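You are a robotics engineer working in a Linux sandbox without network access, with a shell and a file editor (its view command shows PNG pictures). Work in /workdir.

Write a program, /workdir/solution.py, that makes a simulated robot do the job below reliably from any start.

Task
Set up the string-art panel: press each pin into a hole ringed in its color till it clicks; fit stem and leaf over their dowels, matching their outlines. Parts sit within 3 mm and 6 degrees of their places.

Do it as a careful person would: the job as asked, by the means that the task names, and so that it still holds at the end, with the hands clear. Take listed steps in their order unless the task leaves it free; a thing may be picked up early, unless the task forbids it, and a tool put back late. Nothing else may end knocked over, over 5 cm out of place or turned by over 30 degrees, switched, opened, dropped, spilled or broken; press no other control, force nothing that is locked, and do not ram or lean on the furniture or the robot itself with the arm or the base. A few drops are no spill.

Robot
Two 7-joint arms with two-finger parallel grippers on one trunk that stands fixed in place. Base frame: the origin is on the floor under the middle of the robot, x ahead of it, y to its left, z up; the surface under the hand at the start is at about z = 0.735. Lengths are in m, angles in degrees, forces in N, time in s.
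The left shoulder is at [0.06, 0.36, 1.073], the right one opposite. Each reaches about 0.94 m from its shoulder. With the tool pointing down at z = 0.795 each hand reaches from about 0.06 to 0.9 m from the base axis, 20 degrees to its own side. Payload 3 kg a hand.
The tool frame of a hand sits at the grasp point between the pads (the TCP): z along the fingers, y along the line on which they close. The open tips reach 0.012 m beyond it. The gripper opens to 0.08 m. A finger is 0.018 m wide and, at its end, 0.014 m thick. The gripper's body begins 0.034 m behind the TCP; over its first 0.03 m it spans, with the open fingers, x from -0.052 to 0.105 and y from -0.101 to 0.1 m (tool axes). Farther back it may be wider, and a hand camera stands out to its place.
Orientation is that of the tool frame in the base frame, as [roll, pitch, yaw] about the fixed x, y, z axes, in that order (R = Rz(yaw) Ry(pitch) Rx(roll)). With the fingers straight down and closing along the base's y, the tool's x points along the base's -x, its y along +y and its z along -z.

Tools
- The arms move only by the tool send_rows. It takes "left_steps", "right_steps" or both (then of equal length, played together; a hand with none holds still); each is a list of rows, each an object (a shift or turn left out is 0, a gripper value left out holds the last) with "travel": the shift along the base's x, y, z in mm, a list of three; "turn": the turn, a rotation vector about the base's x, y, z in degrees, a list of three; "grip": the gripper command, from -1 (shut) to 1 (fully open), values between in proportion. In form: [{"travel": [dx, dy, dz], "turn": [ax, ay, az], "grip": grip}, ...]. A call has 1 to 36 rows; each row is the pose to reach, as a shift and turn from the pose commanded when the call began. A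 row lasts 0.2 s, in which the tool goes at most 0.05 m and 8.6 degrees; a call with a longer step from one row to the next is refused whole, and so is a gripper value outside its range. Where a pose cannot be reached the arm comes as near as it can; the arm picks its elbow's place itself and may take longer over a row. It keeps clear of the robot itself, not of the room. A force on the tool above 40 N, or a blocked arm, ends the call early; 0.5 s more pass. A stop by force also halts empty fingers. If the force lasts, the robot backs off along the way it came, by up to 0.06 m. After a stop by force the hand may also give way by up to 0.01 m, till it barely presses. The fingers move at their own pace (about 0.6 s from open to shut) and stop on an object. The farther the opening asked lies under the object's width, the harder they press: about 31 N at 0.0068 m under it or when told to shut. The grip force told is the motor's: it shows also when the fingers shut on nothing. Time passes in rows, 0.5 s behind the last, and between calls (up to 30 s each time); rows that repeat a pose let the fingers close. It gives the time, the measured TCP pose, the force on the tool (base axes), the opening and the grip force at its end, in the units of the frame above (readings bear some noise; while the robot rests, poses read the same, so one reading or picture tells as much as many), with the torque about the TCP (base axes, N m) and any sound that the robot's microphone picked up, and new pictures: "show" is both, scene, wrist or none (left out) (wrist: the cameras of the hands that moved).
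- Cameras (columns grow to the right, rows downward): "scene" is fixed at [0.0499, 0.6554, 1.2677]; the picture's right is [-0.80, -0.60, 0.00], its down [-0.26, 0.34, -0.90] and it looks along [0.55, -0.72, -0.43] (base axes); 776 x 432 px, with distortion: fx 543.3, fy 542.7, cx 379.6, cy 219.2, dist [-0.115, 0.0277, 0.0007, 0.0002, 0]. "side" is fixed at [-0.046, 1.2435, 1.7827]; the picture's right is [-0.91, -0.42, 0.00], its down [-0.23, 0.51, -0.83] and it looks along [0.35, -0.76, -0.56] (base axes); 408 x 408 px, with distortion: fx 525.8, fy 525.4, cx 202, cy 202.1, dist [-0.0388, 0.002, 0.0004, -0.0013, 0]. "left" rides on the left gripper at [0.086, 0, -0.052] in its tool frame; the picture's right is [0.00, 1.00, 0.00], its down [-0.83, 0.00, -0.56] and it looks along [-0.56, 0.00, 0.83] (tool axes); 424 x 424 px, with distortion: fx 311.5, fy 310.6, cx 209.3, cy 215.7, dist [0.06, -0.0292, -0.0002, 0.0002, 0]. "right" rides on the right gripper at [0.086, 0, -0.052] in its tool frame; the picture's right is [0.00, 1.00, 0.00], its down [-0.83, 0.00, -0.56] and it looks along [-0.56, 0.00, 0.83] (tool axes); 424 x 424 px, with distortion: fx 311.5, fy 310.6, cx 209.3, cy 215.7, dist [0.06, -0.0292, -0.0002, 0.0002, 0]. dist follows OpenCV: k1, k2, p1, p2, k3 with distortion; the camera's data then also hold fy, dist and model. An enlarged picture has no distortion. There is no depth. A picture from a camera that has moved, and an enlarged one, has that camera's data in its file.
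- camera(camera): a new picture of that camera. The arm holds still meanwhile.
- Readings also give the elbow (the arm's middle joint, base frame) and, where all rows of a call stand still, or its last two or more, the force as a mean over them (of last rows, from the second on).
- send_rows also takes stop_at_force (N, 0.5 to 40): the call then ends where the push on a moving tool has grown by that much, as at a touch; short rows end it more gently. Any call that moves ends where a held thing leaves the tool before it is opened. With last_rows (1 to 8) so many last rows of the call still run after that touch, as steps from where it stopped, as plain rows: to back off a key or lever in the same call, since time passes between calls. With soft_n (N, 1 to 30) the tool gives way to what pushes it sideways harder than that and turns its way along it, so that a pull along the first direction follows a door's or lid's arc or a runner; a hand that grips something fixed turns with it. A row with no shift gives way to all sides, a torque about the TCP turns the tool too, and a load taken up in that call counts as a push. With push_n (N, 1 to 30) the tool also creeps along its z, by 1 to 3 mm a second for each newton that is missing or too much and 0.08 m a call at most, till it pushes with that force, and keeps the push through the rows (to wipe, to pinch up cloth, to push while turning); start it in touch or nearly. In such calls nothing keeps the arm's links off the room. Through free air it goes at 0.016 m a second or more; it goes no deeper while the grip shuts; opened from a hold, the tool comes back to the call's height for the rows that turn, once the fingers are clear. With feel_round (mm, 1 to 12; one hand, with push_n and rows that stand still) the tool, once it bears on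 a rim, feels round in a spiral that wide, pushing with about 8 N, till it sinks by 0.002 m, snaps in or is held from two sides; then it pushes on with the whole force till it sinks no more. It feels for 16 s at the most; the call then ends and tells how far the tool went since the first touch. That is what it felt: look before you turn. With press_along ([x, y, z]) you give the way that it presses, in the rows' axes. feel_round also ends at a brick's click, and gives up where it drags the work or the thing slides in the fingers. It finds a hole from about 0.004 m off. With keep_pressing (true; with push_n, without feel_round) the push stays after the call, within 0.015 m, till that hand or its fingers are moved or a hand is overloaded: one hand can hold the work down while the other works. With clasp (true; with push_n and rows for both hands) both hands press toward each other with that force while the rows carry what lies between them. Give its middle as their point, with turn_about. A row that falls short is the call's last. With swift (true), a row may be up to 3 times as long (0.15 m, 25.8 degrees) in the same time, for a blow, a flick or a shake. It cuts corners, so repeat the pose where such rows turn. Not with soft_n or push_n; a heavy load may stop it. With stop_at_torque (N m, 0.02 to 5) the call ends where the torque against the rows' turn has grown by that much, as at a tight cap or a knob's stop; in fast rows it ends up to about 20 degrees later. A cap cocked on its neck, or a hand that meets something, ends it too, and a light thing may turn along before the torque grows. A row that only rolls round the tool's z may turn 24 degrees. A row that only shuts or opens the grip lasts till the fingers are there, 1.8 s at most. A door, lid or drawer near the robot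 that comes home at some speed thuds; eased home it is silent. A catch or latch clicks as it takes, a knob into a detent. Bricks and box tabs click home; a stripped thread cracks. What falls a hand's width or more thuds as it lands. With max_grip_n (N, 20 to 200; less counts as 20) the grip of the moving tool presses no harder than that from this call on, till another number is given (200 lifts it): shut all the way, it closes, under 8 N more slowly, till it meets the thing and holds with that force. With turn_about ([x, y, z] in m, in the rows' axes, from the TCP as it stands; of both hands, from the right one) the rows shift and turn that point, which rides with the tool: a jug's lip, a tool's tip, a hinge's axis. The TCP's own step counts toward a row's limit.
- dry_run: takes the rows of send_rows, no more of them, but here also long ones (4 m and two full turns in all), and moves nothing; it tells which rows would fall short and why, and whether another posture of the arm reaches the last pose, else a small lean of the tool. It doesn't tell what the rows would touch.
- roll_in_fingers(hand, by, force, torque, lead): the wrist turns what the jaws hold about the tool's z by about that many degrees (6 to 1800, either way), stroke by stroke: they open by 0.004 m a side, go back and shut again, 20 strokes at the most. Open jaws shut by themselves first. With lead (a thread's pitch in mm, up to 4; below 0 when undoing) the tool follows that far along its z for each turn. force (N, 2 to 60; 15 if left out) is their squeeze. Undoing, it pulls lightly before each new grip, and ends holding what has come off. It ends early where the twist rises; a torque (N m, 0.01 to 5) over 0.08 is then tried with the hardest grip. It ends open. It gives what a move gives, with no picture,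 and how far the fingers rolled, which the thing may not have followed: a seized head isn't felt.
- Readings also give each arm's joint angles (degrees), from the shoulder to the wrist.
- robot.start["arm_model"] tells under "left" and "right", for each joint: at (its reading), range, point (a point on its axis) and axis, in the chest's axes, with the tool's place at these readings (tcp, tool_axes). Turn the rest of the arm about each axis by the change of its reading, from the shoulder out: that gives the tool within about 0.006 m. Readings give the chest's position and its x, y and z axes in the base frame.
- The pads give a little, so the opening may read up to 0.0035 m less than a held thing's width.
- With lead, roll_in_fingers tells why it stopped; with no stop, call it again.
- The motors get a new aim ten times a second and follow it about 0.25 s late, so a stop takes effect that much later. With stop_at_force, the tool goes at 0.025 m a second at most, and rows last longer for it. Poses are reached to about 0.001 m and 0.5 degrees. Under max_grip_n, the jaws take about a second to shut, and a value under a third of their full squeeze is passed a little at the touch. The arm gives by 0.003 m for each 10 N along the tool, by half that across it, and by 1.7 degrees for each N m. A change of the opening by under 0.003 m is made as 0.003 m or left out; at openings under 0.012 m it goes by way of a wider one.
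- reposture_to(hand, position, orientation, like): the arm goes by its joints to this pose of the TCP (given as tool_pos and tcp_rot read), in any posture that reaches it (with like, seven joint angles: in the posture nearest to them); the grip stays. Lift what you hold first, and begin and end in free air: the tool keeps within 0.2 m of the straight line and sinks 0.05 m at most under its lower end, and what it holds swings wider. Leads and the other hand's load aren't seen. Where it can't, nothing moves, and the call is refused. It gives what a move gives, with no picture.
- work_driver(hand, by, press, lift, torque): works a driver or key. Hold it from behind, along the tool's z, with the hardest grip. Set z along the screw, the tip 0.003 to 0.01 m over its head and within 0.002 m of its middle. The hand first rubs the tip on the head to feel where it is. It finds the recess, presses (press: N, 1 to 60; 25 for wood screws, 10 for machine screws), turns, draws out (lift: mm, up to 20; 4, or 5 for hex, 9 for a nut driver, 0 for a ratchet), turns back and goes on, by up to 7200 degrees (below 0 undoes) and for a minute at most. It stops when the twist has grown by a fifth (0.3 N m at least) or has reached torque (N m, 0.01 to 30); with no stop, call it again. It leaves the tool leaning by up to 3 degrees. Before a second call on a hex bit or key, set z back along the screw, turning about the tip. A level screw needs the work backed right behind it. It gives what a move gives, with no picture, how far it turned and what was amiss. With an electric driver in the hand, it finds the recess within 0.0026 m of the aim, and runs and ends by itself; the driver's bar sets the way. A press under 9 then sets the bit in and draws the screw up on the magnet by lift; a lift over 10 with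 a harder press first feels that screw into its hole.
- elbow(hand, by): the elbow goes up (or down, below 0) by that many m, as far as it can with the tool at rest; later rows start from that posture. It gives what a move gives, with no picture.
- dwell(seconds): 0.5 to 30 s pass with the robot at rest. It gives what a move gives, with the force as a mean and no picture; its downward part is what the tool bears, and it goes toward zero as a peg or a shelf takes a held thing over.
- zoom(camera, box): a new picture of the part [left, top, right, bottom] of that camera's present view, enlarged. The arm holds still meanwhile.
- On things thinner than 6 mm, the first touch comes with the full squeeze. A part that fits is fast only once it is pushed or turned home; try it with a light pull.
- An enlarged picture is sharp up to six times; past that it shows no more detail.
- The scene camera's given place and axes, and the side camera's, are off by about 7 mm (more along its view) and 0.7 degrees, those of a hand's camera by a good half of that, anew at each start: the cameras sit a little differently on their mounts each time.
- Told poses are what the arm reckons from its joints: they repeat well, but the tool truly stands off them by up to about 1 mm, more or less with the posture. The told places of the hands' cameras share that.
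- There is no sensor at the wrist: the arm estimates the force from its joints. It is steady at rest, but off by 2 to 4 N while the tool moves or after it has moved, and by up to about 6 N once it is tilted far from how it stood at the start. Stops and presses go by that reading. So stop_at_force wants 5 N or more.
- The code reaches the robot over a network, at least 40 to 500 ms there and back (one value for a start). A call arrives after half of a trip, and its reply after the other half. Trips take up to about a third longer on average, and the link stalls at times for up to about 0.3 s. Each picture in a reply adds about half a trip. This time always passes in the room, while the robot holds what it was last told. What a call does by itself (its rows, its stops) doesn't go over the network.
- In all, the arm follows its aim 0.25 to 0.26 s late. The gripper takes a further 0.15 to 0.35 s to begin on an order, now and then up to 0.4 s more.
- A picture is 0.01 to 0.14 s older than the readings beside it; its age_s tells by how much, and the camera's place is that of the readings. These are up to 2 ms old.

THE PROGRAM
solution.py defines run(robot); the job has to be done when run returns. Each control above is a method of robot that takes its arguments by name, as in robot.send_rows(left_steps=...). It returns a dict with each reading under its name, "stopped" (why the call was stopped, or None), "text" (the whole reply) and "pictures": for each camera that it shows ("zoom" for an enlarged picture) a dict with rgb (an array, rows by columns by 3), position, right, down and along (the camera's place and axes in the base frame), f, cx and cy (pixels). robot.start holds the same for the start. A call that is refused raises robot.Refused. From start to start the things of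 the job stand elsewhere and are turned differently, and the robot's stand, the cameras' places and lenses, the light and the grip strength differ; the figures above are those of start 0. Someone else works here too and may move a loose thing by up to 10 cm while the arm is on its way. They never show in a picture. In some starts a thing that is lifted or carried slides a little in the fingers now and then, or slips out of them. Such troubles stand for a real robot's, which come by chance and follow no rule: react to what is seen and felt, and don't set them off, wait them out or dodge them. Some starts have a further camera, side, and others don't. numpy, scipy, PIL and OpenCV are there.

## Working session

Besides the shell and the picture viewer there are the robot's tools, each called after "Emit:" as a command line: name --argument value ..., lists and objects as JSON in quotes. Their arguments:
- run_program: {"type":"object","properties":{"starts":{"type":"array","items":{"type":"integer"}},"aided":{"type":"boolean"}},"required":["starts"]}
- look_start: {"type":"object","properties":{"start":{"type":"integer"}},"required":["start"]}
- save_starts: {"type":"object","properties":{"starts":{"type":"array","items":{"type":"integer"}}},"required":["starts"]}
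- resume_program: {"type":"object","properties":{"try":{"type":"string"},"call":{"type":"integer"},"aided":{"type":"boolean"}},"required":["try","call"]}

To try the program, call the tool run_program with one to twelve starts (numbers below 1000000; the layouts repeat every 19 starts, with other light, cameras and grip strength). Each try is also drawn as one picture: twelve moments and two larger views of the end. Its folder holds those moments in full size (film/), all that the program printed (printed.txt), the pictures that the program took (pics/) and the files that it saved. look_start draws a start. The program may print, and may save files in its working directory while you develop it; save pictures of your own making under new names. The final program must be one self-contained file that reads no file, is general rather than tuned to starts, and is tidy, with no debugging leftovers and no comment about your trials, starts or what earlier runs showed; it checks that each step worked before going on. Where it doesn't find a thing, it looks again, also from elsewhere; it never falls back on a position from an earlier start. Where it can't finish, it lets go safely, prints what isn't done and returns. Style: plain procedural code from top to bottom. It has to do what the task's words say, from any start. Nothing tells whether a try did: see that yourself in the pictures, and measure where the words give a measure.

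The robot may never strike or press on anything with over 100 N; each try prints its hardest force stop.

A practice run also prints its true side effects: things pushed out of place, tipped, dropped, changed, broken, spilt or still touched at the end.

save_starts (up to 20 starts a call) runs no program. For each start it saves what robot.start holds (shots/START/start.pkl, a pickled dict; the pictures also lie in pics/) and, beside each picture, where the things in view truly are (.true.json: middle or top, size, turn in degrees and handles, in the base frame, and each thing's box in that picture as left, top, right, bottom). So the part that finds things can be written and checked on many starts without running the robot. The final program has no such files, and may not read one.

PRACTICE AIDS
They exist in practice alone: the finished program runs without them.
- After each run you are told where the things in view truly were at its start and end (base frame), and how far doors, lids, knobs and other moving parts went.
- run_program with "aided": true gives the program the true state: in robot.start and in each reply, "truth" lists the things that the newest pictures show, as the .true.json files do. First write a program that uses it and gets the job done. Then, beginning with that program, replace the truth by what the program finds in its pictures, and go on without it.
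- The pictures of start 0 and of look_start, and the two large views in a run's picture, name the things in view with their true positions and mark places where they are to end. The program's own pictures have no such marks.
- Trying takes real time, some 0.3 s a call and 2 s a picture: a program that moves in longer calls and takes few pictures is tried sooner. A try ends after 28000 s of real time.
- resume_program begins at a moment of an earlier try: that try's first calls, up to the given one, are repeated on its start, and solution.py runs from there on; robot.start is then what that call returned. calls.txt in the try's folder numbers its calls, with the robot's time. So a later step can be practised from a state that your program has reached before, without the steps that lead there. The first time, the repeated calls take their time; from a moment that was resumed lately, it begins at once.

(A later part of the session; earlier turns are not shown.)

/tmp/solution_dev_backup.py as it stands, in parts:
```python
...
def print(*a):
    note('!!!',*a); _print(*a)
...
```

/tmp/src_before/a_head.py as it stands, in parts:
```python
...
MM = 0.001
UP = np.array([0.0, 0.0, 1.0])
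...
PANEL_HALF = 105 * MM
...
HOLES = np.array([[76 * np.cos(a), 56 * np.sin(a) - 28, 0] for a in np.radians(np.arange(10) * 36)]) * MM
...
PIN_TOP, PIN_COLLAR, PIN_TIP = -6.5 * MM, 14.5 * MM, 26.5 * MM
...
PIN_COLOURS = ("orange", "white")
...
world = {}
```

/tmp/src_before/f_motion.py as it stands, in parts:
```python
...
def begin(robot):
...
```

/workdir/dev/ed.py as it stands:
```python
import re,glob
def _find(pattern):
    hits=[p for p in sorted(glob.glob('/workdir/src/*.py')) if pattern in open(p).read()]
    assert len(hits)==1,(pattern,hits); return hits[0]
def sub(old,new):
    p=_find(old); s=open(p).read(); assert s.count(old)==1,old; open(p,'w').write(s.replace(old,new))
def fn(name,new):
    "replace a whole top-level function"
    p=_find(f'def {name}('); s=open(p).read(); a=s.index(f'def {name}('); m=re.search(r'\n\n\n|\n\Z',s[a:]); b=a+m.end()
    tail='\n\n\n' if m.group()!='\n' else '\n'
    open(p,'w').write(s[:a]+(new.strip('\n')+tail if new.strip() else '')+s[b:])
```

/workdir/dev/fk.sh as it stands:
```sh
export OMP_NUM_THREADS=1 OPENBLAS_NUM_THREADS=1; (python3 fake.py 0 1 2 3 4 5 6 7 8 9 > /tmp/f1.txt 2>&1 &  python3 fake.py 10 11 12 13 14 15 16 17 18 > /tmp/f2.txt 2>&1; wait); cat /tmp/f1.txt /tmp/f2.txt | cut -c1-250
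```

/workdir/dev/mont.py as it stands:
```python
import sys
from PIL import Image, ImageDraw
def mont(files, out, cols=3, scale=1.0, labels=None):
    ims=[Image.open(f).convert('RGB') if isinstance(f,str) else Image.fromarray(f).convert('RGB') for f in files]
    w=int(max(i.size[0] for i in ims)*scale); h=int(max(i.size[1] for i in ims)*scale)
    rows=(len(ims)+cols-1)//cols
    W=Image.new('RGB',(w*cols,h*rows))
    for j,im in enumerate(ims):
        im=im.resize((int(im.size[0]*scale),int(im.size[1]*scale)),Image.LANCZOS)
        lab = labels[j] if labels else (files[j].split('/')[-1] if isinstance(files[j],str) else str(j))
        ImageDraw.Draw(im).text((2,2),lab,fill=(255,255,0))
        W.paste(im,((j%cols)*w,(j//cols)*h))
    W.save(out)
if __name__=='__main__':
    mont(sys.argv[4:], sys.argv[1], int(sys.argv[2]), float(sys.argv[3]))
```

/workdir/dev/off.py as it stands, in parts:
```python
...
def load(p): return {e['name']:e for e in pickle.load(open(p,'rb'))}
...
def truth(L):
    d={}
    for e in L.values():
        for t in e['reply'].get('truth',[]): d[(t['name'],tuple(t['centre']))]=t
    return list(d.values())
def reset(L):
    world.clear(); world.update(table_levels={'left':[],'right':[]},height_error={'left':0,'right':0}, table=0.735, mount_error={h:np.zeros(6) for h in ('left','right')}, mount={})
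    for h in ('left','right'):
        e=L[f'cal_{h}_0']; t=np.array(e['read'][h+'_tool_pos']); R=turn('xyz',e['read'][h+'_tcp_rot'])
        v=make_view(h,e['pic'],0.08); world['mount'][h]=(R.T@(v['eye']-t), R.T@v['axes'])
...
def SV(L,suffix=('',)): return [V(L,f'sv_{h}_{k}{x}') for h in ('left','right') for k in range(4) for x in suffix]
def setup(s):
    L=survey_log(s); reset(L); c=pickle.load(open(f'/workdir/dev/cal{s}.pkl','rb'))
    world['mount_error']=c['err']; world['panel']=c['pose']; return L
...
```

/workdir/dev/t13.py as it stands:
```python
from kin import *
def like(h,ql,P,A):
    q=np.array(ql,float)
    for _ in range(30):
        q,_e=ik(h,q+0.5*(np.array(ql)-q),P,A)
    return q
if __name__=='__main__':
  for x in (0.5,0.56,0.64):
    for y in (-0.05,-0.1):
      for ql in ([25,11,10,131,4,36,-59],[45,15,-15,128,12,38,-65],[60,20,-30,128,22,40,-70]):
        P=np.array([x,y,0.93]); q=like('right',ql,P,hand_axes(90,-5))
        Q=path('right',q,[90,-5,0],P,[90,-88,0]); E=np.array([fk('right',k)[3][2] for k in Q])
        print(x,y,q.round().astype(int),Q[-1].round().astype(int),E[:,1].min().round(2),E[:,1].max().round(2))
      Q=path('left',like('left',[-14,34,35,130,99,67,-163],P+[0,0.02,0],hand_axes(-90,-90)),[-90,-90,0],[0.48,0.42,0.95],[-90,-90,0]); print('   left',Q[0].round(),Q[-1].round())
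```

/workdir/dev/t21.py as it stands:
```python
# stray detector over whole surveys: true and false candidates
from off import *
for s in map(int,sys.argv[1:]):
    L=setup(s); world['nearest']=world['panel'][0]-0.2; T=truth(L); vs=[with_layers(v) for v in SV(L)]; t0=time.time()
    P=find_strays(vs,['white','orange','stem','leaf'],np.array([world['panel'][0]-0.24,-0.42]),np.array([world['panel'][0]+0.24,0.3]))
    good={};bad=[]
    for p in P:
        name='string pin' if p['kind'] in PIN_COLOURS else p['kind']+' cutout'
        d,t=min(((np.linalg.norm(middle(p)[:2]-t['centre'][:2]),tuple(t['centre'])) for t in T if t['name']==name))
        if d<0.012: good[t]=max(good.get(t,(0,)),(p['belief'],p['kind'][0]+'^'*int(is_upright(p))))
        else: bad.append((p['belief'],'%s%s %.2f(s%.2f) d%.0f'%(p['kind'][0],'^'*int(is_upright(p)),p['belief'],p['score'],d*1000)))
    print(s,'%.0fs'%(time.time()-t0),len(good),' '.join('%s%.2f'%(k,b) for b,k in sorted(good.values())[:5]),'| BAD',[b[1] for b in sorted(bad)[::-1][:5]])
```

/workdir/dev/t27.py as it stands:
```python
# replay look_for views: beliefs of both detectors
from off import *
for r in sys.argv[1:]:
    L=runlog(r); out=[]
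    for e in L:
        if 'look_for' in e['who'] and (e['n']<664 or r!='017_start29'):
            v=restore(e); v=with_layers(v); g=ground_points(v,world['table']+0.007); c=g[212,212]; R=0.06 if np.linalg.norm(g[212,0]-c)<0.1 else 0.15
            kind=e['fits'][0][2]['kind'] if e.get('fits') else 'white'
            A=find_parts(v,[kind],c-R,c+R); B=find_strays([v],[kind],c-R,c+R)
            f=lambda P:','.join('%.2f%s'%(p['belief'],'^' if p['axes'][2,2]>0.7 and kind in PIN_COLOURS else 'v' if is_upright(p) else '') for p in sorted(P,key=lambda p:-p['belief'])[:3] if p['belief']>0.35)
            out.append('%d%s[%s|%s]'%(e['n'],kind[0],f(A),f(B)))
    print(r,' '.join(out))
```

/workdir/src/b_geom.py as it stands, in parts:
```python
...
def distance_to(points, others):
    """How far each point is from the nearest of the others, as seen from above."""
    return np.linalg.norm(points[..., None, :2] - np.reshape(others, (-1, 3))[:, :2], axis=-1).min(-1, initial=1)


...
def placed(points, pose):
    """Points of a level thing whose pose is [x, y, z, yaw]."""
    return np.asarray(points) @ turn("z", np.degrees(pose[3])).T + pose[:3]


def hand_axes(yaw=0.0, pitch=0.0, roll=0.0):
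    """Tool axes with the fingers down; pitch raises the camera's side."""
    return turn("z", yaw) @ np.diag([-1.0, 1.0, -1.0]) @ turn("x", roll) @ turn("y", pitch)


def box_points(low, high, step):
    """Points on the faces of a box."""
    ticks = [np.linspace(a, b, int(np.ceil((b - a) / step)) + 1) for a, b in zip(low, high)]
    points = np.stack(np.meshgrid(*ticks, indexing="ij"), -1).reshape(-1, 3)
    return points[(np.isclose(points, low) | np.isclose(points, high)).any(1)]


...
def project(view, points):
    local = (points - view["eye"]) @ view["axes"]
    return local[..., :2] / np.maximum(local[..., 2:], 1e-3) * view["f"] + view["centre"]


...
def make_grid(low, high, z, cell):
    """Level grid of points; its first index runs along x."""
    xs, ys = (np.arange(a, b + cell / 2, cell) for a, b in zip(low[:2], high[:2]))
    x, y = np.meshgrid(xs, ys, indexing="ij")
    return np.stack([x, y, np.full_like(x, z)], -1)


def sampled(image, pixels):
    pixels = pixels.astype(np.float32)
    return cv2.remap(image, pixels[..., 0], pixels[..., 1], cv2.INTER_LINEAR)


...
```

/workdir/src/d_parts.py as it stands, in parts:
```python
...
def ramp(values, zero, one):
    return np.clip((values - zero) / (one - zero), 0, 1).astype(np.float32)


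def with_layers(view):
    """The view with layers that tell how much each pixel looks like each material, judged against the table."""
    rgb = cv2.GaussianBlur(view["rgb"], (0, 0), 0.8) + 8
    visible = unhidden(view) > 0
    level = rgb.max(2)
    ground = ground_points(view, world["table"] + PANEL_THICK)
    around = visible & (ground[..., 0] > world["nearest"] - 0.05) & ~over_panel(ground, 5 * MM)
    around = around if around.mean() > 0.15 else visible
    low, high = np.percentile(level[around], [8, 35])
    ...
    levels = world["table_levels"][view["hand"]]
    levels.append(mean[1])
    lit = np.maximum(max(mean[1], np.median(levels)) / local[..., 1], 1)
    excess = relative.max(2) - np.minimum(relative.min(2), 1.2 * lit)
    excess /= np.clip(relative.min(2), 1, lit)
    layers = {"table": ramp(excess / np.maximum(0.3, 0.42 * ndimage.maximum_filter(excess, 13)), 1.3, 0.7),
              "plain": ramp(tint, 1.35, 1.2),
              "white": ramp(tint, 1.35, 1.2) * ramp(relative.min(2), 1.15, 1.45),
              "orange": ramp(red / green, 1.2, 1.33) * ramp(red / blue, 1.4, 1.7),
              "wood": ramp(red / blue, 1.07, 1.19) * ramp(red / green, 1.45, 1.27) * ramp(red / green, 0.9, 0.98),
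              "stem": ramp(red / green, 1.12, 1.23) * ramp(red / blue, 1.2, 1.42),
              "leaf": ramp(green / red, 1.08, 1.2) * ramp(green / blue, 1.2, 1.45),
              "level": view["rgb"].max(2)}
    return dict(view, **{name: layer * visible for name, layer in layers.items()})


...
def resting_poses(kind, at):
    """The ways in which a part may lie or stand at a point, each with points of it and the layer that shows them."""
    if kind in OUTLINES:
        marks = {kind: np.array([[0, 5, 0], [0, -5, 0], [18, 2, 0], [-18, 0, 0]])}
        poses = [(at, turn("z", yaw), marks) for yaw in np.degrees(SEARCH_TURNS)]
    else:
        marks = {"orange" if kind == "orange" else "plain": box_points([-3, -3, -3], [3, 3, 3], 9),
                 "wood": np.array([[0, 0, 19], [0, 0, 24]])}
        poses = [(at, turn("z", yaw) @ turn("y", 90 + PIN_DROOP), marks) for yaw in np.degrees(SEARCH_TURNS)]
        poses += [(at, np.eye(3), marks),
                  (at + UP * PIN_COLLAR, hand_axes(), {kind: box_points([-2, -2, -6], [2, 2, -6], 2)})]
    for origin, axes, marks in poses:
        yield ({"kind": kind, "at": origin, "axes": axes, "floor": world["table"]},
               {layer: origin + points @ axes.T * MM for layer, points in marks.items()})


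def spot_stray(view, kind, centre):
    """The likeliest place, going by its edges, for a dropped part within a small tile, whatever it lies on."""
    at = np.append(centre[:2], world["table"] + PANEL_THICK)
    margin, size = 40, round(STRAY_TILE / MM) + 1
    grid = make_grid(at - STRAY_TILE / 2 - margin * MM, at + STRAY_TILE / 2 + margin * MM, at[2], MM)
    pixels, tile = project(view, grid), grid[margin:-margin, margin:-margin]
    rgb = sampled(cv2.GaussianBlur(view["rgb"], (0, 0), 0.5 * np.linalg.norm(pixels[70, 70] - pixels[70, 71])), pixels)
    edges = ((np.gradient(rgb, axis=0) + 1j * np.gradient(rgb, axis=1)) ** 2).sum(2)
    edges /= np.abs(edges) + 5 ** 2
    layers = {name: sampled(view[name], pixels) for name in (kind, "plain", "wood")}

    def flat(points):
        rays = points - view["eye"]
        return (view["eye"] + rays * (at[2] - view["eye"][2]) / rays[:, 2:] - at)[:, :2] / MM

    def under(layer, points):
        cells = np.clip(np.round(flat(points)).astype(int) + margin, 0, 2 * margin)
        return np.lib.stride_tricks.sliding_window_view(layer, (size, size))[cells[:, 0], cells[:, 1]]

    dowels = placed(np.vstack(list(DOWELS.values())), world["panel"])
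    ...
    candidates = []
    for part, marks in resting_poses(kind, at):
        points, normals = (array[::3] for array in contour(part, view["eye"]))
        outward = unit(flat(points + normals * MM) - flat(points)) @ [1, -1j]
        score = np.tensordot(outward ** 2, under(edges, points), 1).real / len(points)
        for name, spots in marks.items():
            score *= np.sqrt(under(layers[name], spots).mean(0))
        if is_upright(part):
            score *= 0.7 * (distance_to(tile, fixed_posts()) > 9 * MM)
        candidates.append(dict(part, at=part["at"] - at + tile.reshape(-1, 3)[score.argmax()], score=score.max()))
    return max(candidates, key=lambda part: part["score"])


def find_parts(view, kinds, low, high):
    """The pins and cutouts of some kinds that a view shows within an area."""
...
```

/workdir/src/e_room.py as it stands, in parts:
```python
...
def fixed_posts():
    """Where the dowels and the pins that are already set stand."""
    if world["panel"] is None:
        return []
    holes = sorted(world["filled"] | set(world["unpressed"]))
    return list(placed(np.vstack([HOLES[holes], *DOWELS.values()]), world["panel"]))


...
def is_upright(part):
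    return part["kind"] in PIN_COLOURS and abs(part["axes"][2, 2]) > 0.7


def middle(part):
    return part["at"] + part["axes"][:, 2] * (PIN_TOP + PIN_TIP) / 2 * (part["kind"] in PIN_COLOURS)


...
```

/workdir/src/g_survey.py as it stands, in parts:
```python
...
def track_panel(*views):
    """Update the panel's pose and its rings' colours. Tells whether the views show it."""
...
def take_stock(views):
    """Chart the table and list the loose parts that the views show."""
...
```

View /tmp/a.png

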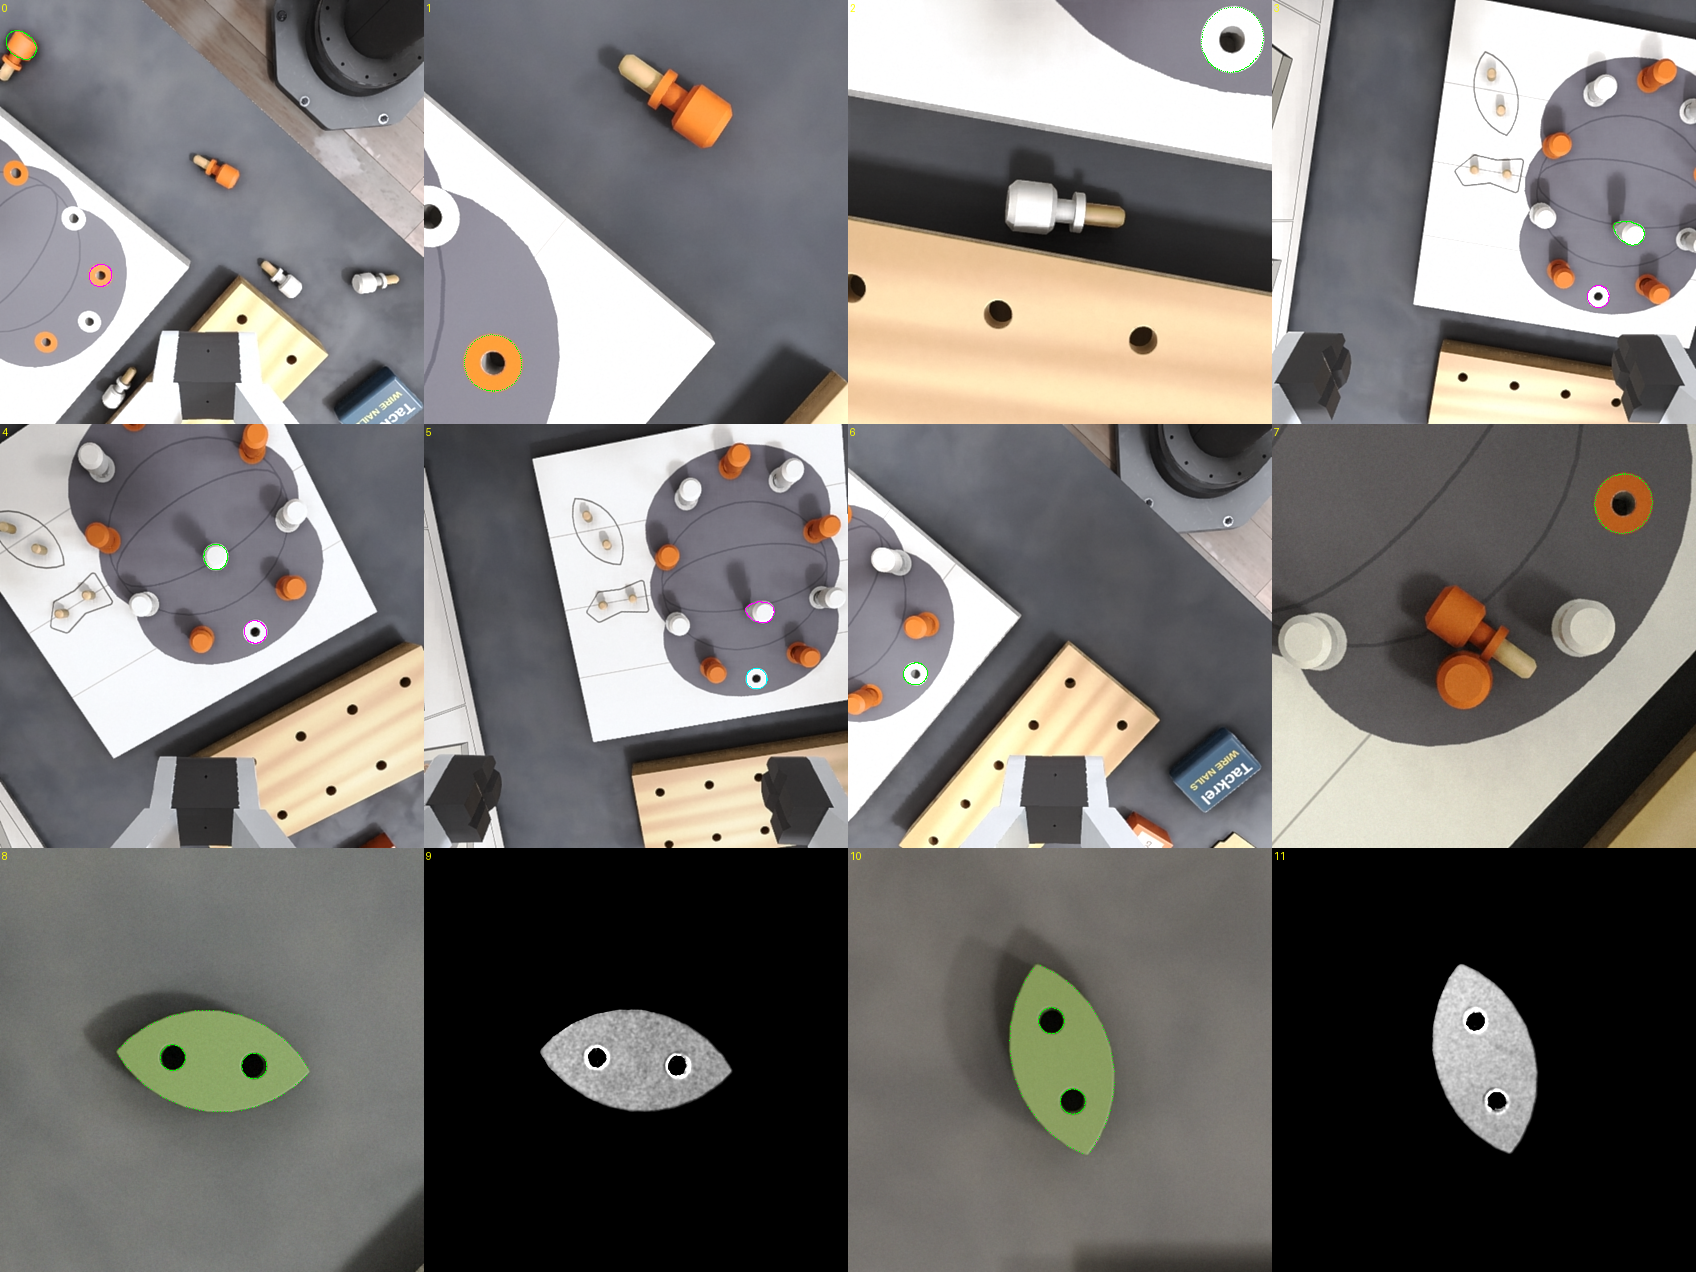

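```bash
cd /workdir/dev; python3 - <<'E'
from ed import *
sub('ramp(green / red, 1.08, 1.2) * ramp(green / blue, 1.2, 1.45)','ramp(green / red, 1.04, 1.12) * ramp(green / blue, 1.15, 1.35)')
sub('''        poses += [(at, np.eye(3), marks),
                  (at + UP * PIN_COLLAR, hand_axes(), {kind: box_points([-2, -2, -6], [2, 2, -6], 2)})]''',
'''        poses += [(at, np.eye(3), marks), (at + UP * PIN_COLLAR, hand_axes(), {"unbroken": np.array([[0, 0, -6]])})]''')
sub('''    layers = {name: sampled(view[name], pixels) for name in (kind, "plain", "wood")}
''','''    layers = {name: sampled(view[name], pixels) for name in (kind, "plain", "wood")}
    layers["unbroken"] = ndimage.minimum_filter(layers[kind], 7)
''')
sub('''            score *= 0.7 * (distance_to(tile, fixed_posts()) > 9 * MM)
''','''            lookalikes = fixed_posts() + list(placed(HOLES, world["panel"])) * ("wood" in marks)
            score *= 0.7 * (distance_to(tile, lookalikes) > 9 * MM)
''')
E
export OMP_NUM_THREADS=1 OPENBLAS_NUM_THREADS=1; (python3 t27.py 017_start29  > /tmp/o1 2>&1 & python3 t27.py 014_start20 014_start29 >/tmp/o2 2>&1; wait); cat /tmp/o1 /tmp/o2; cat fake.py | head -80
```

```text
017_start29 43w[0.99,0.99|0.71] 67w[|] 68o[0.99,0.97,0.96|0.84,0.81,0.74] 119w[|] 120o[0.98|0.81,0.55v,0.50] 131o[0.97|0.81] 133o[0.93|0.76,0.62] 188w[0.93|0.72] 238o[0.97,0.97|0.75,0.71] 272w[1.00|0.79] 324w[1.00,1.00,1.00|0.74,0.67] 340w[1.00,1.00|0.80] 377o[0.67|0.58] 378o[0.95|0.76,0.72] 393o[0.98|0.87,0.86] 395o[0.99|0.73,0.68] 448o[0.97|0.73] 461o[0.79|] 509w[0.92|0.74,0.67] 524w[0.90|0.76,0.68] 575w[|] 576w[0.97|0.72,0.46^,0.39] 578w[0.92|0.71,0.54] 599w[|0.82v] 600w[|0.81v] 624w[|] 625w[|0.68v,0.44v,0.40v] 627w[|] 628w[|0.59v,0.43,0.36^] 630w[|] 631w[|0.71v,0.39v,0.35] 654w[|] 655w[|0.69v,0.42v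,0.38v] 657w[|] 658w[|0.55v,0.45] 660w[|] 661w[|0.69v,0.58v,0.39v]
014_start20 43w[1.00,1.00|0.69,0.35] 99o[0.94|0.73,0.67] 152o[0.79|0.61,0.59] 190o[1.00v|] 200w[0.94|0.72] 234w[0.99|0.72] 268o[0.96|0.70] 321o[0.83|0.63,0.56] 374w[0.98|0.72,0.72] 388w[1.00,1.00|0.74] 398w[0.97,0.97|0.80] 400w[0.93,0.93,0.93|0.77,0.77] 453w[0.94,0.94|0.70] 464w[0.91|0.77,0.70] 478w[0.97,0.97|0.71] 512o[|0.74] 514o[|0.70,0.70] 530o[0.96,0.96|0.74] 568s[0.98|0.97,0.91,0.91] 596l[1.00|0.97,0.96,0.96] 640l[1.00|0.97,0.96,0.96] 680l[1.00|0.96,0.95,0.94] 724l[1.00|0.97,0.94,0.94]
014_start29 43w[0.98,0.98|0.75] 100o[0.62,0.58|0.58] 101o[0.98,0.96,0.94|0.84,0.80,0.70] 156w[|] 157o[0.98|0.79,0.46v] 210w[0.90|0.71] 267o[0.98|0.79,0.73] 300w[1.00|0.76,0.65] 335o[0.76|0.64] 351o[1.00|0.87,0.87] 354o[0.95,0.95|0.72,0.66] 413w[1.00,1.00|0.78,0.68] 427w[1.00,1.00,1.00|0.77] 462o[0.98|0.72] 475w[|0.41^] 476o[0.91|0.80,0.47] 478w[|] 479o[0.97|0.81,0.41] 532w[0.95|0.73,0.67] 540w[0.95|0.68,0.68] 548w[0.92|0.71,0.67] 556w[0.93|0.73,0.71] 564w[0.93|0.73,0.69] 572w[0.94|0.75,0.70] 602w[0.89|0.71,0.65] 610w[0.84|0.64,0.64] 618w[0.87|0.63,0.63] 626w[0.85|0.66,0.61] 634w[0.85|0.66,0.66] 642w[0.83|0.66,0.63] 671w[0.86|0.67,0.64] 679w[0.94|0.71,0.71] 687w[0.94|0.69,0.69] 695w[0.93|0.70,0.69] 703w[0.95|0.76,0.72] 711w[0.94|0.73,0.69] 740w[0.96|0.74,0.74] 754w[1.00|0.87,0.82,0.74] 763w[|] 764w[|] 768s[0.91|0.92,0.90,0.82] 798l[1.00|0.95,0.95,0.95]
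# kinematic dry run of the whole job with a fake robot: elbow excursions and joint limits
from kin import *
import off
from t13 import like
class Fake:
    Refused=RuntimeError
    def __init__(s,st):
        s.q={h:np.array(st[h+'_joint angles']) for h in SIDE}; s.cmd={h:fk(h,s.q[h])[:2] for h in SIDE}; s.w={h:0.08 for h in SIDE}; s.f={h:0 for h in SIDE}
        s.start=dict(s.reply(),pictures=st['pictures']); s.worst={}; s.calls=0; s.rows=0; s.tucks=0
    def reply(s):
        r={'stopped':None,'heard':'snap'}
        for h in SIDE:
            p,a=fk(h,s.q[h])[:2]; r.update({h+'_tool_pos':p.tolist(),h+'_tcp_rot':Rotation.from_matrix(a).as_euler('xyz',degrees=True).tolist(),h+'_width':s.w[h],h+'_gripper_force':s.f[h],h+'_joint angles':s.q[h].tolist(),h+'_wrist_force':[0,0,0]})
        return r
    def rec(s,k,v):
        if k not in s.worst or v<s.worst[k][0]:
            import traceback; s.worst[k]=(round(float(v),3),'/'.join([f.name for f in traceback.extract_stack()][1:-4]),s.q['left' if k[0]=='l' else 'right'].round().astype(int).tolist())
    def send_rows(s,**kw):
        s.calls+=1
        for h in SIDE:
            p0,a0=s.cmd[h]
            for r in kw.get(h+'_steps',[]):
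                s.rows+=1
                s.cmd[h]=(p0+np.array(r.get('travel',[0,0,0]))*MM,Rotation.from_rotvec(r.get('turn',[0,0,0]),degrees=True).as_matrix()@a0)
                q0=s.q[h]; s.q[h],e=ik(h,s.q[h],*s.cmd[h],lam=1e-4); pts=fk(h,s.q[h])[3]; lo,hi=np.array(AM[h]['range']).T
                if h=='right': s.rec('r wall',min(pts[2:,1])-0.115-world['wall'])
                s.rec(h[0]+' limit',np.minimum(s.q[h]-lo,hi-s.q[h]).min()); s.rec(h[0]+' jump',-np.abs(s.q[h]-q0).max()); s.rec(h[0]+' in',(pts[2:4,1]*SIDE[h]).min())
                if 'grip' in r:
                    w=(r['grip']+1)*0.04; s.w[h]=max(w,0.013); s.f[h]=30*(w<0.01)
        return s.reply()
    def reposture_to(s,hand,position,orientation,like):
        import t13; s.tucks+=1; s.cmd[hand]=(np.array(position),turn('xyz',orientation)); s.q[hand]=t13.like(hand,like,*s.cmd[hand]); return s.reply()
import warnings; warnings.simplefilter('ignore')
real={k:getattr(off,k) for k in dir(off)}
for lay in [int(a) for a in sys.argv[1:]] or range(19):
    for k,v in real.items(): setattr(off,k,v)
    L=setup(lay); keep=dict(world); st=pickle.load(open(f'/workdir/shots/{lay}/start.pkl','rb')); R=Fake(st); begin(R)
    world.update(panel=keep['panel'],mount_error=keep['mount_error']); world['nearest']=world['panel'][0]-PANEL_HALF
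    cache=f'/tmp/stock{lay}.pkl'
    if not os.path.exists(cache):
        vs=SV(L); track_panel(*vs); take_stock(vs); pickle.dump({k:world[k] for k in ('bare','parts','leaflet_feet','wall','nearest','ring_colours')},open(cache,'wb'))
    world.update(pickle.load(open(cache,'rb')))
    off.look=lambda *a:None; off.with_layers=lambda v:v; off.track_panel=lambda *a:True; off.in_hand=lambda r,h,g:g
    off.fit_part=lambda v,g,*a:dict(g,match=1); off.solve_mount=lambda v,p:(np.zeros(6),p); off.find_dowel=lambda v,g:g
    off.find_ring=lambda v,g,s:{'at':g,'colour':world['carried']['kind']}
    off.inspect=lambda r,h,p:hover(r,h,middle(p),0.24,-40*SIDE[h])
    NP=len(world['parts']); survey(R)
    for h in SIDE: calibrate(R,h)
    for kinds in (PIN_COLOURS,['stem'],['leaf']):
        while set(kinds)&set(wanted()):
            part,hand=next_part(kinds)
            if part is None: break
            try: handle(R,part,hand)
            except Setback as e: print('  setback',e,R.q); recover(R)
            R.moved=getattr(R,'moved',0)+bool(world['parts'] and world['parts'][-1]['belief']==URGENT)
    print(lay,wanted(),'calls',R.calls,'rows',R.rows,'tucks',R.tucks,'moved',R.moved,'listed',NP,{k:v[0] for k,v in R.worst.items()})
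    for k,v in R.worst.items():
        if v[0]<{'wall':0.015,'limit':8,'jump':-25,'in':0.08}[k[2:]]: print('    ',k,v)
```

```bash
cd /workdir/dev; rm -f /tmp/stock*.pkl; timeout 570 bash fk.sh
```

```text
0 [] calls 376 rows 2131 tucks 7 moved 3 listed 12 {'l limit': 18.724, 'l jump': -9.164, 'l in': 0.201, 'r wall': 0.048, 'r limit': 12.86, 'r jump': -14.788, 'r in': 0.122}
1 [] calls 350 rows 1987 tucks 8 moved 2 listed 12 {'l limit': 18.094, 'l jump': -9.142, 'l in': 0.204, 'r wall': 0.051, 'r limit': 13.134, 'r jump': -16.217, 'r in': 0.101}
2 [] calls 380 rows 2236 tucks 13 moved 3 listed 12 {'l limit': 20.115, 'l jump': -13.953, 'l in': 0.161, 'r wall': 0.069, 'r limit': 20.76, 'r jump': -16.599, 'r in': 0.113}
3 [] calls 416 rows 2462 tucks 7 moved 6 listed 12 {'l limit': 15.842, 'l jump': -14.414, 'l in': 0.116, 'r wall': 0.049, 'r limit': 9.266, 'r jump': -14.662, 'r in': 0.148}
4 [] calls 392 rows 2253 tucks 5 moved 4 listed 12 {'l limit': 20.586, 'l jump': -12.0, 'l in': 0.124, 'r wall': 0.05, 'r limit': 19.977, 'r jump': -15.929, 'r in': 0.131}
5 [] calls 363 rows 2077 tucks 9 moved 2 listed 12 {'l limit': 20.008, 'l jump': -15.007, 'l in': 0.168, 'r wall': 0.046, 'r limit': 11.888, 'r jump': -13.747, 'r in': 0.145}
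6 [] calls 362 rows 2022 tucks 5 moved 2 listed 12 {'l limit': 16.664, 'l jump': -9.148, 'l in': 0.195, 'r wall': 0.049, 'r limit': 9.05, 'r jump': -16.041, 'r in': 0.117}
7 [] calls 387 rows 2138 tucks 9 moved 4 listed 12 {'l limit': 15.153, 'l jump': -9.435, 'l in': 0.203, 'r wall': 0.05, 'r limit': 7.67, 'r jump': -19.728, 'r in': 0.117}
     r limit (7.67, 'handle/pick/travel/go', [52, 1, -11, 166, 1, 13, -40])
8 [] calls 392 rows 2268 tucks 12 moved 4 listed 12 {'l limit': 20.084, 'l jump': -9.163, 'l in': 0.121, 'r wall': 0.048, 'r limit': 14.783, 'r jump': -14.138, 'r in': 0.111}
9 [] calls 389 rows 2191 tucks 11 moved 4 listed 20 {'l limit': 21.64, 'l jump': -9.287, 'l in': 0.19, 'r wall': 0.047, 'r limit': 9.884, 'r jump': -14.105, 'r in': 0.112}
10 [] calls 389 rows 2276 tucks 11 moved 4 listed 12 {'l limit': 20.939, 'l jump': -15.206, 'l in': 0.132, 'r wall': 0.037, 'r limit': 26.769, 'r jump': -12.924, 'r in': 0.144}
11 [] calls 396 rows 2442 tucks 11 moved 4 listed 12 {'l limit': 21.635, 'l jump': -15.733, 'l in': 0.146, 'r wall': 0.027, 'r limit': 35.768, 'r jump': -14.77, 'r in': 0.128}
12 [] calls 362 rows 2049 tucks 8 moved 2 listed 12 {'l limit': 17.392, 'l jump': -11.053, 'l in': 0.143, 'r wall': 0.046, 'r limit': 7.186, 'r jump': -14.506, 'r in': 0.146}
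     r limit (7.186, 'handle/pick/travel/go', [28, 0, -16, 167, 1, 13, -82])
13 [] calls 350 rows 1992 tucks 6 moved 1 listed 12 {'l limit': 18.216, 'l jump': -9.686, 'l in': 0.167, 'r wall': 0.044, 'r limit': 15.805, 'r jump': -13.793, 'r in': 0.129}
14 [] calls 357 rows 2031 tucks 7 moved 3 listed 19 {'l limit': 21.331, 'l jump': -12.97, 'l in': 0.17, 'r wall': 0.014, 'r limit': 29.205, 'r jump': -14.432, 'r in': 0.104}
     r wall (0.014, 'handle/regrasp', [-20, 44, 28, 109, 84, 77, -149])
15 [] calls 371 rows 2197 tucks 9 moved 3 listed 13 {'l limit': 12.259, 'l jump': -15.57, 'l in': 0.097, 'r wall': 0.047, 'r limit': 15.74, 'r jump': -18.355, 'r in': 0.133}
16 [] calls 371 rows 2078 tucks 5 moved 3 listed 12 {'l limit': 21.634, 'l jump': -9.107, 'l in': 0.182, 'r wall': 0.049, 'r limit': 9.465, 'r jump': -14.257, 'r in': 0.126}
17 [] calls 389 rows 2272 tucks 9 moved 4 listed 12 {'l limit': 21.456, 'l jump': -14.886, 'l in': 0.175, 'r wall': 0.024, 'r limit': 18.035, 'r jump': -10.851, 'r in': 0.143}
18 [] calls 422 rows 2579 tucks 10 moved 6 listed 12 {'l limit': 21.555, 'l jump': -15.391, 'l in': 0.136, 'r wall': 0.031, 'r limit': 24.009, 'r jump': -15.504, 'r in': 0.12}
```

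```bash
cd /workdir/dev; cat > t29.py <<'E'
from off import *
for s in range(19):
    L=setup(s); T=truth(L); P=pickle.load(open(f'/tmp/stock{s}.pkl','rb'))['parts']; out=[]
    for p in P:
        name='string pin' if p['kind'] in PIN_COLOURS else p['kind']+' cutout'
        d=min(np.linalg.norm(middle(p)[:2]-t['centre'][:2]) for t in T if t['name']==name)
        if d>0.008 or p['belief']<0.8: out.append('%s%s%s %.2f(m%.2f) d%.0f %s'%(p['kind'][0],'S'*p['stray'],'^'*int(is_upright(p)),p['belief'],p['match'],d*1000,(p['at'][:2]*1000).round().astype(int)))
    print(s,out)
E
python3 t29.py
```

```text
0 []
1 []
2 ['o 0.71(m0.91) d0 [737  16]']
3 ['s 0.77(m0.80) d2 [ 552 -428]', 'o 0.77(m0.90) d0 [ 408 -118]']
4 ['o 0.78(m0.92) d1 [709  -6]', 'o 0.74(m0.98) d1 [587  36]']
5 []
6 []
7 ['s 0.80(m0.85) d2 [ 500 -316]']
8 []
9 ['s 0.80(m0.86) d1 [ 468 -263]', 'o 0.78(m0.97) d2 [ 705 -114]', 'oS^ 0.80(m1.00) d113 [504 -26]', 'oS^ 0.77(m0.95) d125 [ 542 -165]', 'oS^ 0.76(m0.93) d120 [ 593 -115]', 'oS^ 0.68(m1.00) d80 [574 -26]', 'oS^ 0.61(m0.84) d9 [624  39]', 'oS^ 0.56(m0.90) d82 [ 451 -259]', 'oS^ 0.54(m0.67) d85 [ 483 -115]', 'o 0.46(m0.60) d56 [577 193]', 'o 0.45(m0.70) d108 [ 483 -260]']
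10 ['s 0.79(m0.91) d1 [ 731 -313]']
11 ['l 0.76(m0.92) d1 [ 775 -318]']
12 []
13 []
14 ['o 0.79(m0.92) d1 [814 -16]', 'l 0.68(m0.88) d1 [ 799 -373]', 'oS^ 0.82(m1.00) d112 [ 638 -167]', 'oS^ 0.81(m1.00) d90 [607 -27]', 'oS^ 0.80(m1.00) d145 [670 -26]', 'oS^ 0.78(m0.97) d142 [ 690 -116]', 'oS 0.75(m0.91) d4 [814  31]', 'oS^ 0.64(m0.78) d92 [ 588 -117]', 'oS^ 0.56(m0.90) d116 [ 737 -285]', 'o 0.45(m0.65) d63 [628 211]']
15 ['w 0.65(m0.69) d24 [593 125]']
16 ['s 0.79(m0.91) d1 [ 493 -256]']
17 []
18 []
```

```bash
cd /workdir/dev; cat > t30.py <<'E'
from off import *
ims=[]
for s,kind,xy in ((9,'orange',(624,39)),(14,'orange',(814,31)),(2,'orange',(737,16)),(4,'orange',(587,36)),(15,'white',(593,125))):
    L=setup(s); world['nearest']=world['panel'][0]-0.2; c=np.array([*xy,742])*MM; n=0
    for v in sorted(SV(L),key=lambda v:np.linalg.norm((v['eye']-c)[:2]))[:2]:
        v=with_layers(v); P=find_parts(v,[kind],c-0.05,c+0.05)
        print(s,[('%.2f m%.2f s%.2f'%(p['belief'],p['match'],p['score']),(p['at']*1000).round()) for p in P])
        g=make_grid(c-0.04,c+0.04,0.742,0.4*MM); px=project(v,g)
        ims+=[sampled(v['rgb'],px).astype(np.uint8)]+[np.dstack([sampled(v[k],px)*255]*3).astype(np.uint8) for k in (kind,'wood','table')]
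mont(ims,'/tmp/a.png',8,1)
E
python3 t30.py
```

```text
9 [('0.28 m0.40 s0.48', array([612.,  43., 743.])), ('0.41 m0.57 s0.51', array([625.,  42., 743.]))]
9 [('0.36 m0.47 s0.59', array([626.,  36., 742.]))]
14 [('0.62 m0.91 s0.47', array([820.,  31., 742.]))]
14 []
2 [('0.71 m0.91 s0.61', array([737.,  16., 742.]))]
2 [('0.68 m0.94 s0.53', array([736.,  15., 743.]))]
4 [('0.72 m0.98 s0.54', array([587.,  36., 742.])), ('0.32 m0.50 s0.40', array([601.,  40., 742.])), ('0.39 m0.78 s0.26', array([600.,  40., 769.]))]
4 [('0.65 m0.85 s0.59', array([587.,  36., 742.]))]
15 [('0.54 m0.67 s0.64', array([574., 107., 742.])), ('0.96 m0.96 s1.00', array([632., 144., 742.])), ('1.00 m1.00 s1.00', array([576., 114., 769.]))]
15 [('0.49 m0.56 s0.77', array([575., 127., 743.])), ('0.94 m0.95 s0.99', array([632., 144., 742.])), ('0.70 m0.76 s0.86', array([576., 118., 770.])), ('0.12 m0.17 s0.49', array([600., 177., 770.])), ('0.29 m0.37 s0.59', array([621., 179., 770.]))]
```

View /tmp/a.png

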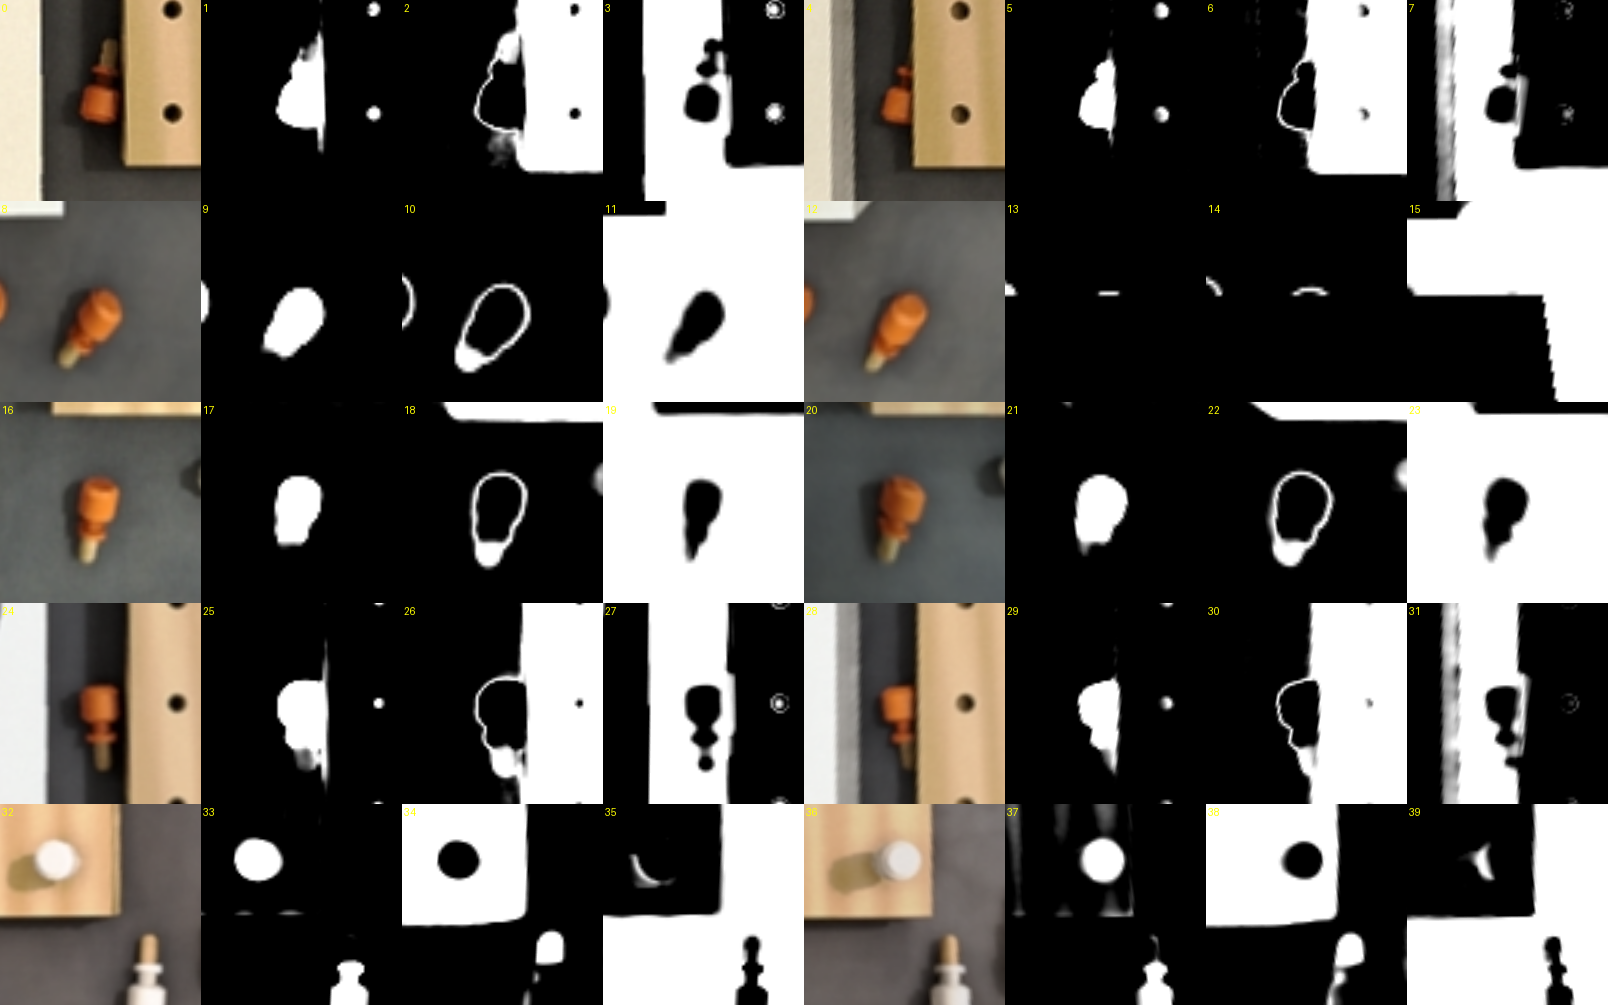

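```bash
cd /workdir/dev; python3 - <<'E'
from ed import *
sub('''              "orange": ramp(red / green, 1.2, 1.33) * ramp(red / blue, 1.4, 1.7),
              "wood": ramp(red / blue, 1.07, 1.19) * ramp(red / green, 1.45, 1.27) * ramp(red / green, 0.9, 0.98),
              "stem": ramp(red / green, 1.12, 1.23) * ramp(red / blue, 1.2, 1.42),
              "leaf": ramp(green / red, 1.04, 1.12) * ramp(green / blue, 1.15, 1.35),
''','''              "orange": tinge(red / green, 0.26, 0.48) * tinge(red / blue, 0.55, 1.2),
              "wood": tinge(red / blue, 0.11, 0.16) * (1 - tinge(red / green, 0.35, 0.5)) * ramp(red / green, 0.9, 0.98),
              "stem": tinge(red / green, 0.17, 0.23) * tinge(red / blue, 0.3, 0.38),
              "leaf": tinge(green / red, 0.08, 0.14) * tinge(green / blue, 0.24, 0.33),
''')
sub('''def with_layers(view):''','''def tinge(ratio, least, most):
    """Where a colour ratio exceeds 1 by half as much as it does at most nearby, as tints both fade and bleed."""
    return ramp((ratio - 1) / np.clip(ndimage.maximum_filter(ratio - 1, 11) / 2, least, most), 0.7, 1.3)


def with_layers(view):''')
sub('''    layers = {name: sampled(view[name], pixels) for name in (kind, "plain", "wood")}
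    layers["unbroken"] = ndimage.minimum_filter(layers[kind], 7)
''','''    layers = {name: sampled(view[name], pixels) for name in (kind, "plain", "wood", "level")}
    evenness = ndimage.minimum_filter(layers["level"], 8) / (ndimage.maximum_filter(layers["level"], 8) + 1)
    layers["unbroken"] = ndimage.minimum_filter(layers[kind], 7) * ramp(evenness, 0.6, 0.75)
''')
E
cat > t31.py <<'E'
from off import *
for lay in map(int,sys.argv[1:]):
    L=setup(lay); keep=dict(world); st=pickle.load(open(f'/workdir/shots/{lay}/start.pkl','rb'))
    class R: start=st
    begin(R); world.update(panel=keep['panel'],mount_error=keep['mount_error']); world['nearest']=world['panel'][0]-PANEL_HALF
    vs=SV(L); track_panel(*vs); take_stock(vs); pickle.dump({k:world[k] for k in ('bare','parts','leaflet_feet','wall','nearest','ring_colours')},open(f'/tmp/stock{lay}.pkl','wb'))
E
export OMP_NUM_THREADS=1 OPENBLAS_NUM_THREADS=1; (python3 t31.py 0 1 2 3 4 5 6 7 8 9 & python3 t31.py 10 11 12 13 14 15 16 17 18; wait); python3 t29.py; (python3 t27.py 017_start29 017_start33 > /tmp/o1 2>&1 & python3 t21.py 0 9 14 15 >/tmp/o2 2>&1; wait); cat /tmp/o1 /tmp/o2
```

```text
0 ['s 0.79(m0.83) d2 [ 518 -284]', 'o 0.73(m0.83) d1 [477 142]']
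1 []
2 []
3 ['s 0.78(m0.80) d2 [ 552 -428]', 'o 0.68(m0.90) d0 [ 408 -118]', 'o 0.67(m0.84) d2 [ 399 -246]']
4 []
5 []
6 ['s 0.78(m0.83) d2 [ 355 -274]']
7 ['s 0.55(m0.85) d2 [ 500 -316]']
8 ['l 0.76(m0.96) d1 [ 497 -298]']
9 ['s 0.77(m0.81) d2 [ 468 -263]', 'o 0.54(m0.64) d3 [626  43]']
10 []
11 ['l 0.78(m0.92) d1 [ 775 -318]']
12 []
13 ['s 0.77(m0.82) d2 [ 443 -306]']
14 ['o 0.78(m0.90) d2 [820  31]', 'l 0.70(m0.88) d1 [ 799 -373]']
15 ['w 0.65(m0.69) d24 [593 125]']
16 ['s 0.74(m0.80) d1 [ 493 -256]']
17 []
18 []
017_start29 43w[0.99,0.99|0.71] 67w[|] 68o[0.95,0.94,0.89|0.82,0.78,0.73] 119w[|] 120o[0.97|0.80] 131o[0.96|0.81] 133o[0.83|0.70,0.60] 188w[0.90|0.72] 238o[0.94|0.74,0.70] 272w[1.00|0.79] 324w[1.00|0.74,0.67] 340w[1.00,1.00|0.80] 377o[0.58|0.51] 378o[0.96|0.76,0.72] 393o[0.99|0.87,0.86] 395o[0.99|0.73,0.68] 448o[0.97|0.73] 461o[0.72|] 509w[0.92|0.74,0.67] 524w[0.87|0.75,0.66] 575w[|] 576w[0.97|0.72,0.39,0.37] 578w[0.90|0.69,0.55] 599w[|0.82v] 600w[|0.81v,0.38] 624w[|] 625w[|0.68v,0.44v,0.37v] 627w[|] 628w[|0.59v,0.43,0.37^] 630w[|] 631w[|0.71v,0.39v] 654w[|] 655w[|0.69v,0.42v,0.38v] 657w[|] 658w[|0.55v,0.45] 660w[|] 661w[|0.69v,0.39v]
017_start33 44w[0.95|0.66] 83o[0.86|0.62,0.60] 132o[0.95|0.75] 168w[0.98|0.73,0.65] 215w[1.00|0.71,0.57] 252o[0.82|0.70,0.54] 267o[0.91|0.76,0.62] 269o[0.92,0.92|0.75,0.56] 306w[0.93,0.93|0.70,0.57] 319w[0.92|0.70] 331o[0.75,0.58|0.64] 348o[0.95,0.95|0.78,0.74] 400o[0.98|0.68] 415o[0.87|0.72] 431o[0.97|0.68] 468w[0.82|0.68,0.65] 483w[0.88|0.68] 519w[|] 520w[0.93|0.79,0.54,0.39v] 522w[0.90|0.73,0.57] 561s[0.90|0.92,0.91,0.89] 592l[1.00|0.95,0.92,0.87]
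Traceback (most recent call last):
  File "/workdir/dev/t21.py", line 5, in <module>
    P=find_strays(vs,['white','orange','stem','leaf'],np.array([world['panel'][0]-0.24,-0.42]),np.array([world['panel'][0]+0.24,0.3]))
  File "/workdir/src/d_parts.py", line 203, in find_strays
    part = spot_stray(view, kind, centre)
  File "/workdir/src/d_parts.py", line 179, in spot_stray
    lookalikes = fixed_posts() + list(placed(HOLES, world["panel"])) * ("wood" in marks)
                 ~~~~~~~~~~~^^
  File "/workdir/src/e_room.py", line 40, in fixed_posts
    holes = sorted(world["filled"] | set(world["unpressed"]))
                   ~~~~~^^^^^^^^^^
KeyError: 'filled'
```

```bash
cd /workdir/dev; sed -i "s/world.update(table_levels=/world.update(filled=set(),unpressed={},table_levels=/" off.py; export OMP_NUM_THREADS=1 OPENBLAS_NUM_THREADS=1; python3 t21.py 7 9 14 & sed -i "s/^for s,kind,xy in .*/for s,kind,xy in ((7,'stem',(500,-316)),(3,'orange',(408,-118)),(3,'orange',(399,-246)),(0,'orange',(477,142)),(14,'leaf',(799,-373))):/" t30.py; python3 t30.py; wait
```

```text
7 [('0.54 m0.85 s0.40', array([ 500., -316.,  747.]))]
7 [('0.53 m0.63 s0.72', array([ 500., -315.,  747.]))]
3 [('0.63 m0.96 s0.43', array([ 407., -116.,  742.]))]
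3 [('0.71 m0.90 s0.61', array([ 408., -118.,  742.]))]
3 [('0.67 m0.95 s0.49', array([ 400., -246.,  742.])), ('0.65 m1.00 s0.42', array([ 403., -291.,  742.]))]
3 [('0.67 m0.84 s0.63', array([ 399., -246.,  742.])), ('0.49 m0.93 s0.28', array([ 402., -291.,  742.]))]
0 [('0.65 m0.83 s0.62', array([477., 141., 742.])), ('0.29 m0.56 s0.28', array([473., 145., 769.]))]
0 []
14 [('0.70 m0.85 s0.68', array([ 799., -373.,  747.]))]
14 [('0.31 m0.62 s0.26', array([ 795., -354.,  747.])), ('0.71 m0.88 s0.64', array([ 799., -373.,  747.]))]
7 52s 12 o0.58 o0.72 o0.73 o0.74 o0.76 | BAD ['w^ 0.51(s0.36) d55', 'w^ 0.46(s0.39) d98', 'w^ 0.45(s0.35) d111', 'w^ 0.45(s0.30) d56', 'w^ 0.44(s0.36) d98']
9 52s 12 o0.49 w0.69 o0.71 o0.72 w0.73 | BAD ['w^ 0.55(s0.36) d21', 'w^ 0.47(s0.37) d149', 'w^ 0.43(s0.30) d46', 'w^ 0.42(s0.34) d58', 'w 0.39(s0.35) d139']
14 53s 11 o0.49 o0.68 w0.69 o0.74 l0.78 | BAD ['w^ 0.53(s0.43) d45', 'w^ 0.51(s0.40) d71', 'w^ 0.39(s0.35) d63', 'w 0.39(s0.39) d197', 'w 0.39(s0.27) d137']
```

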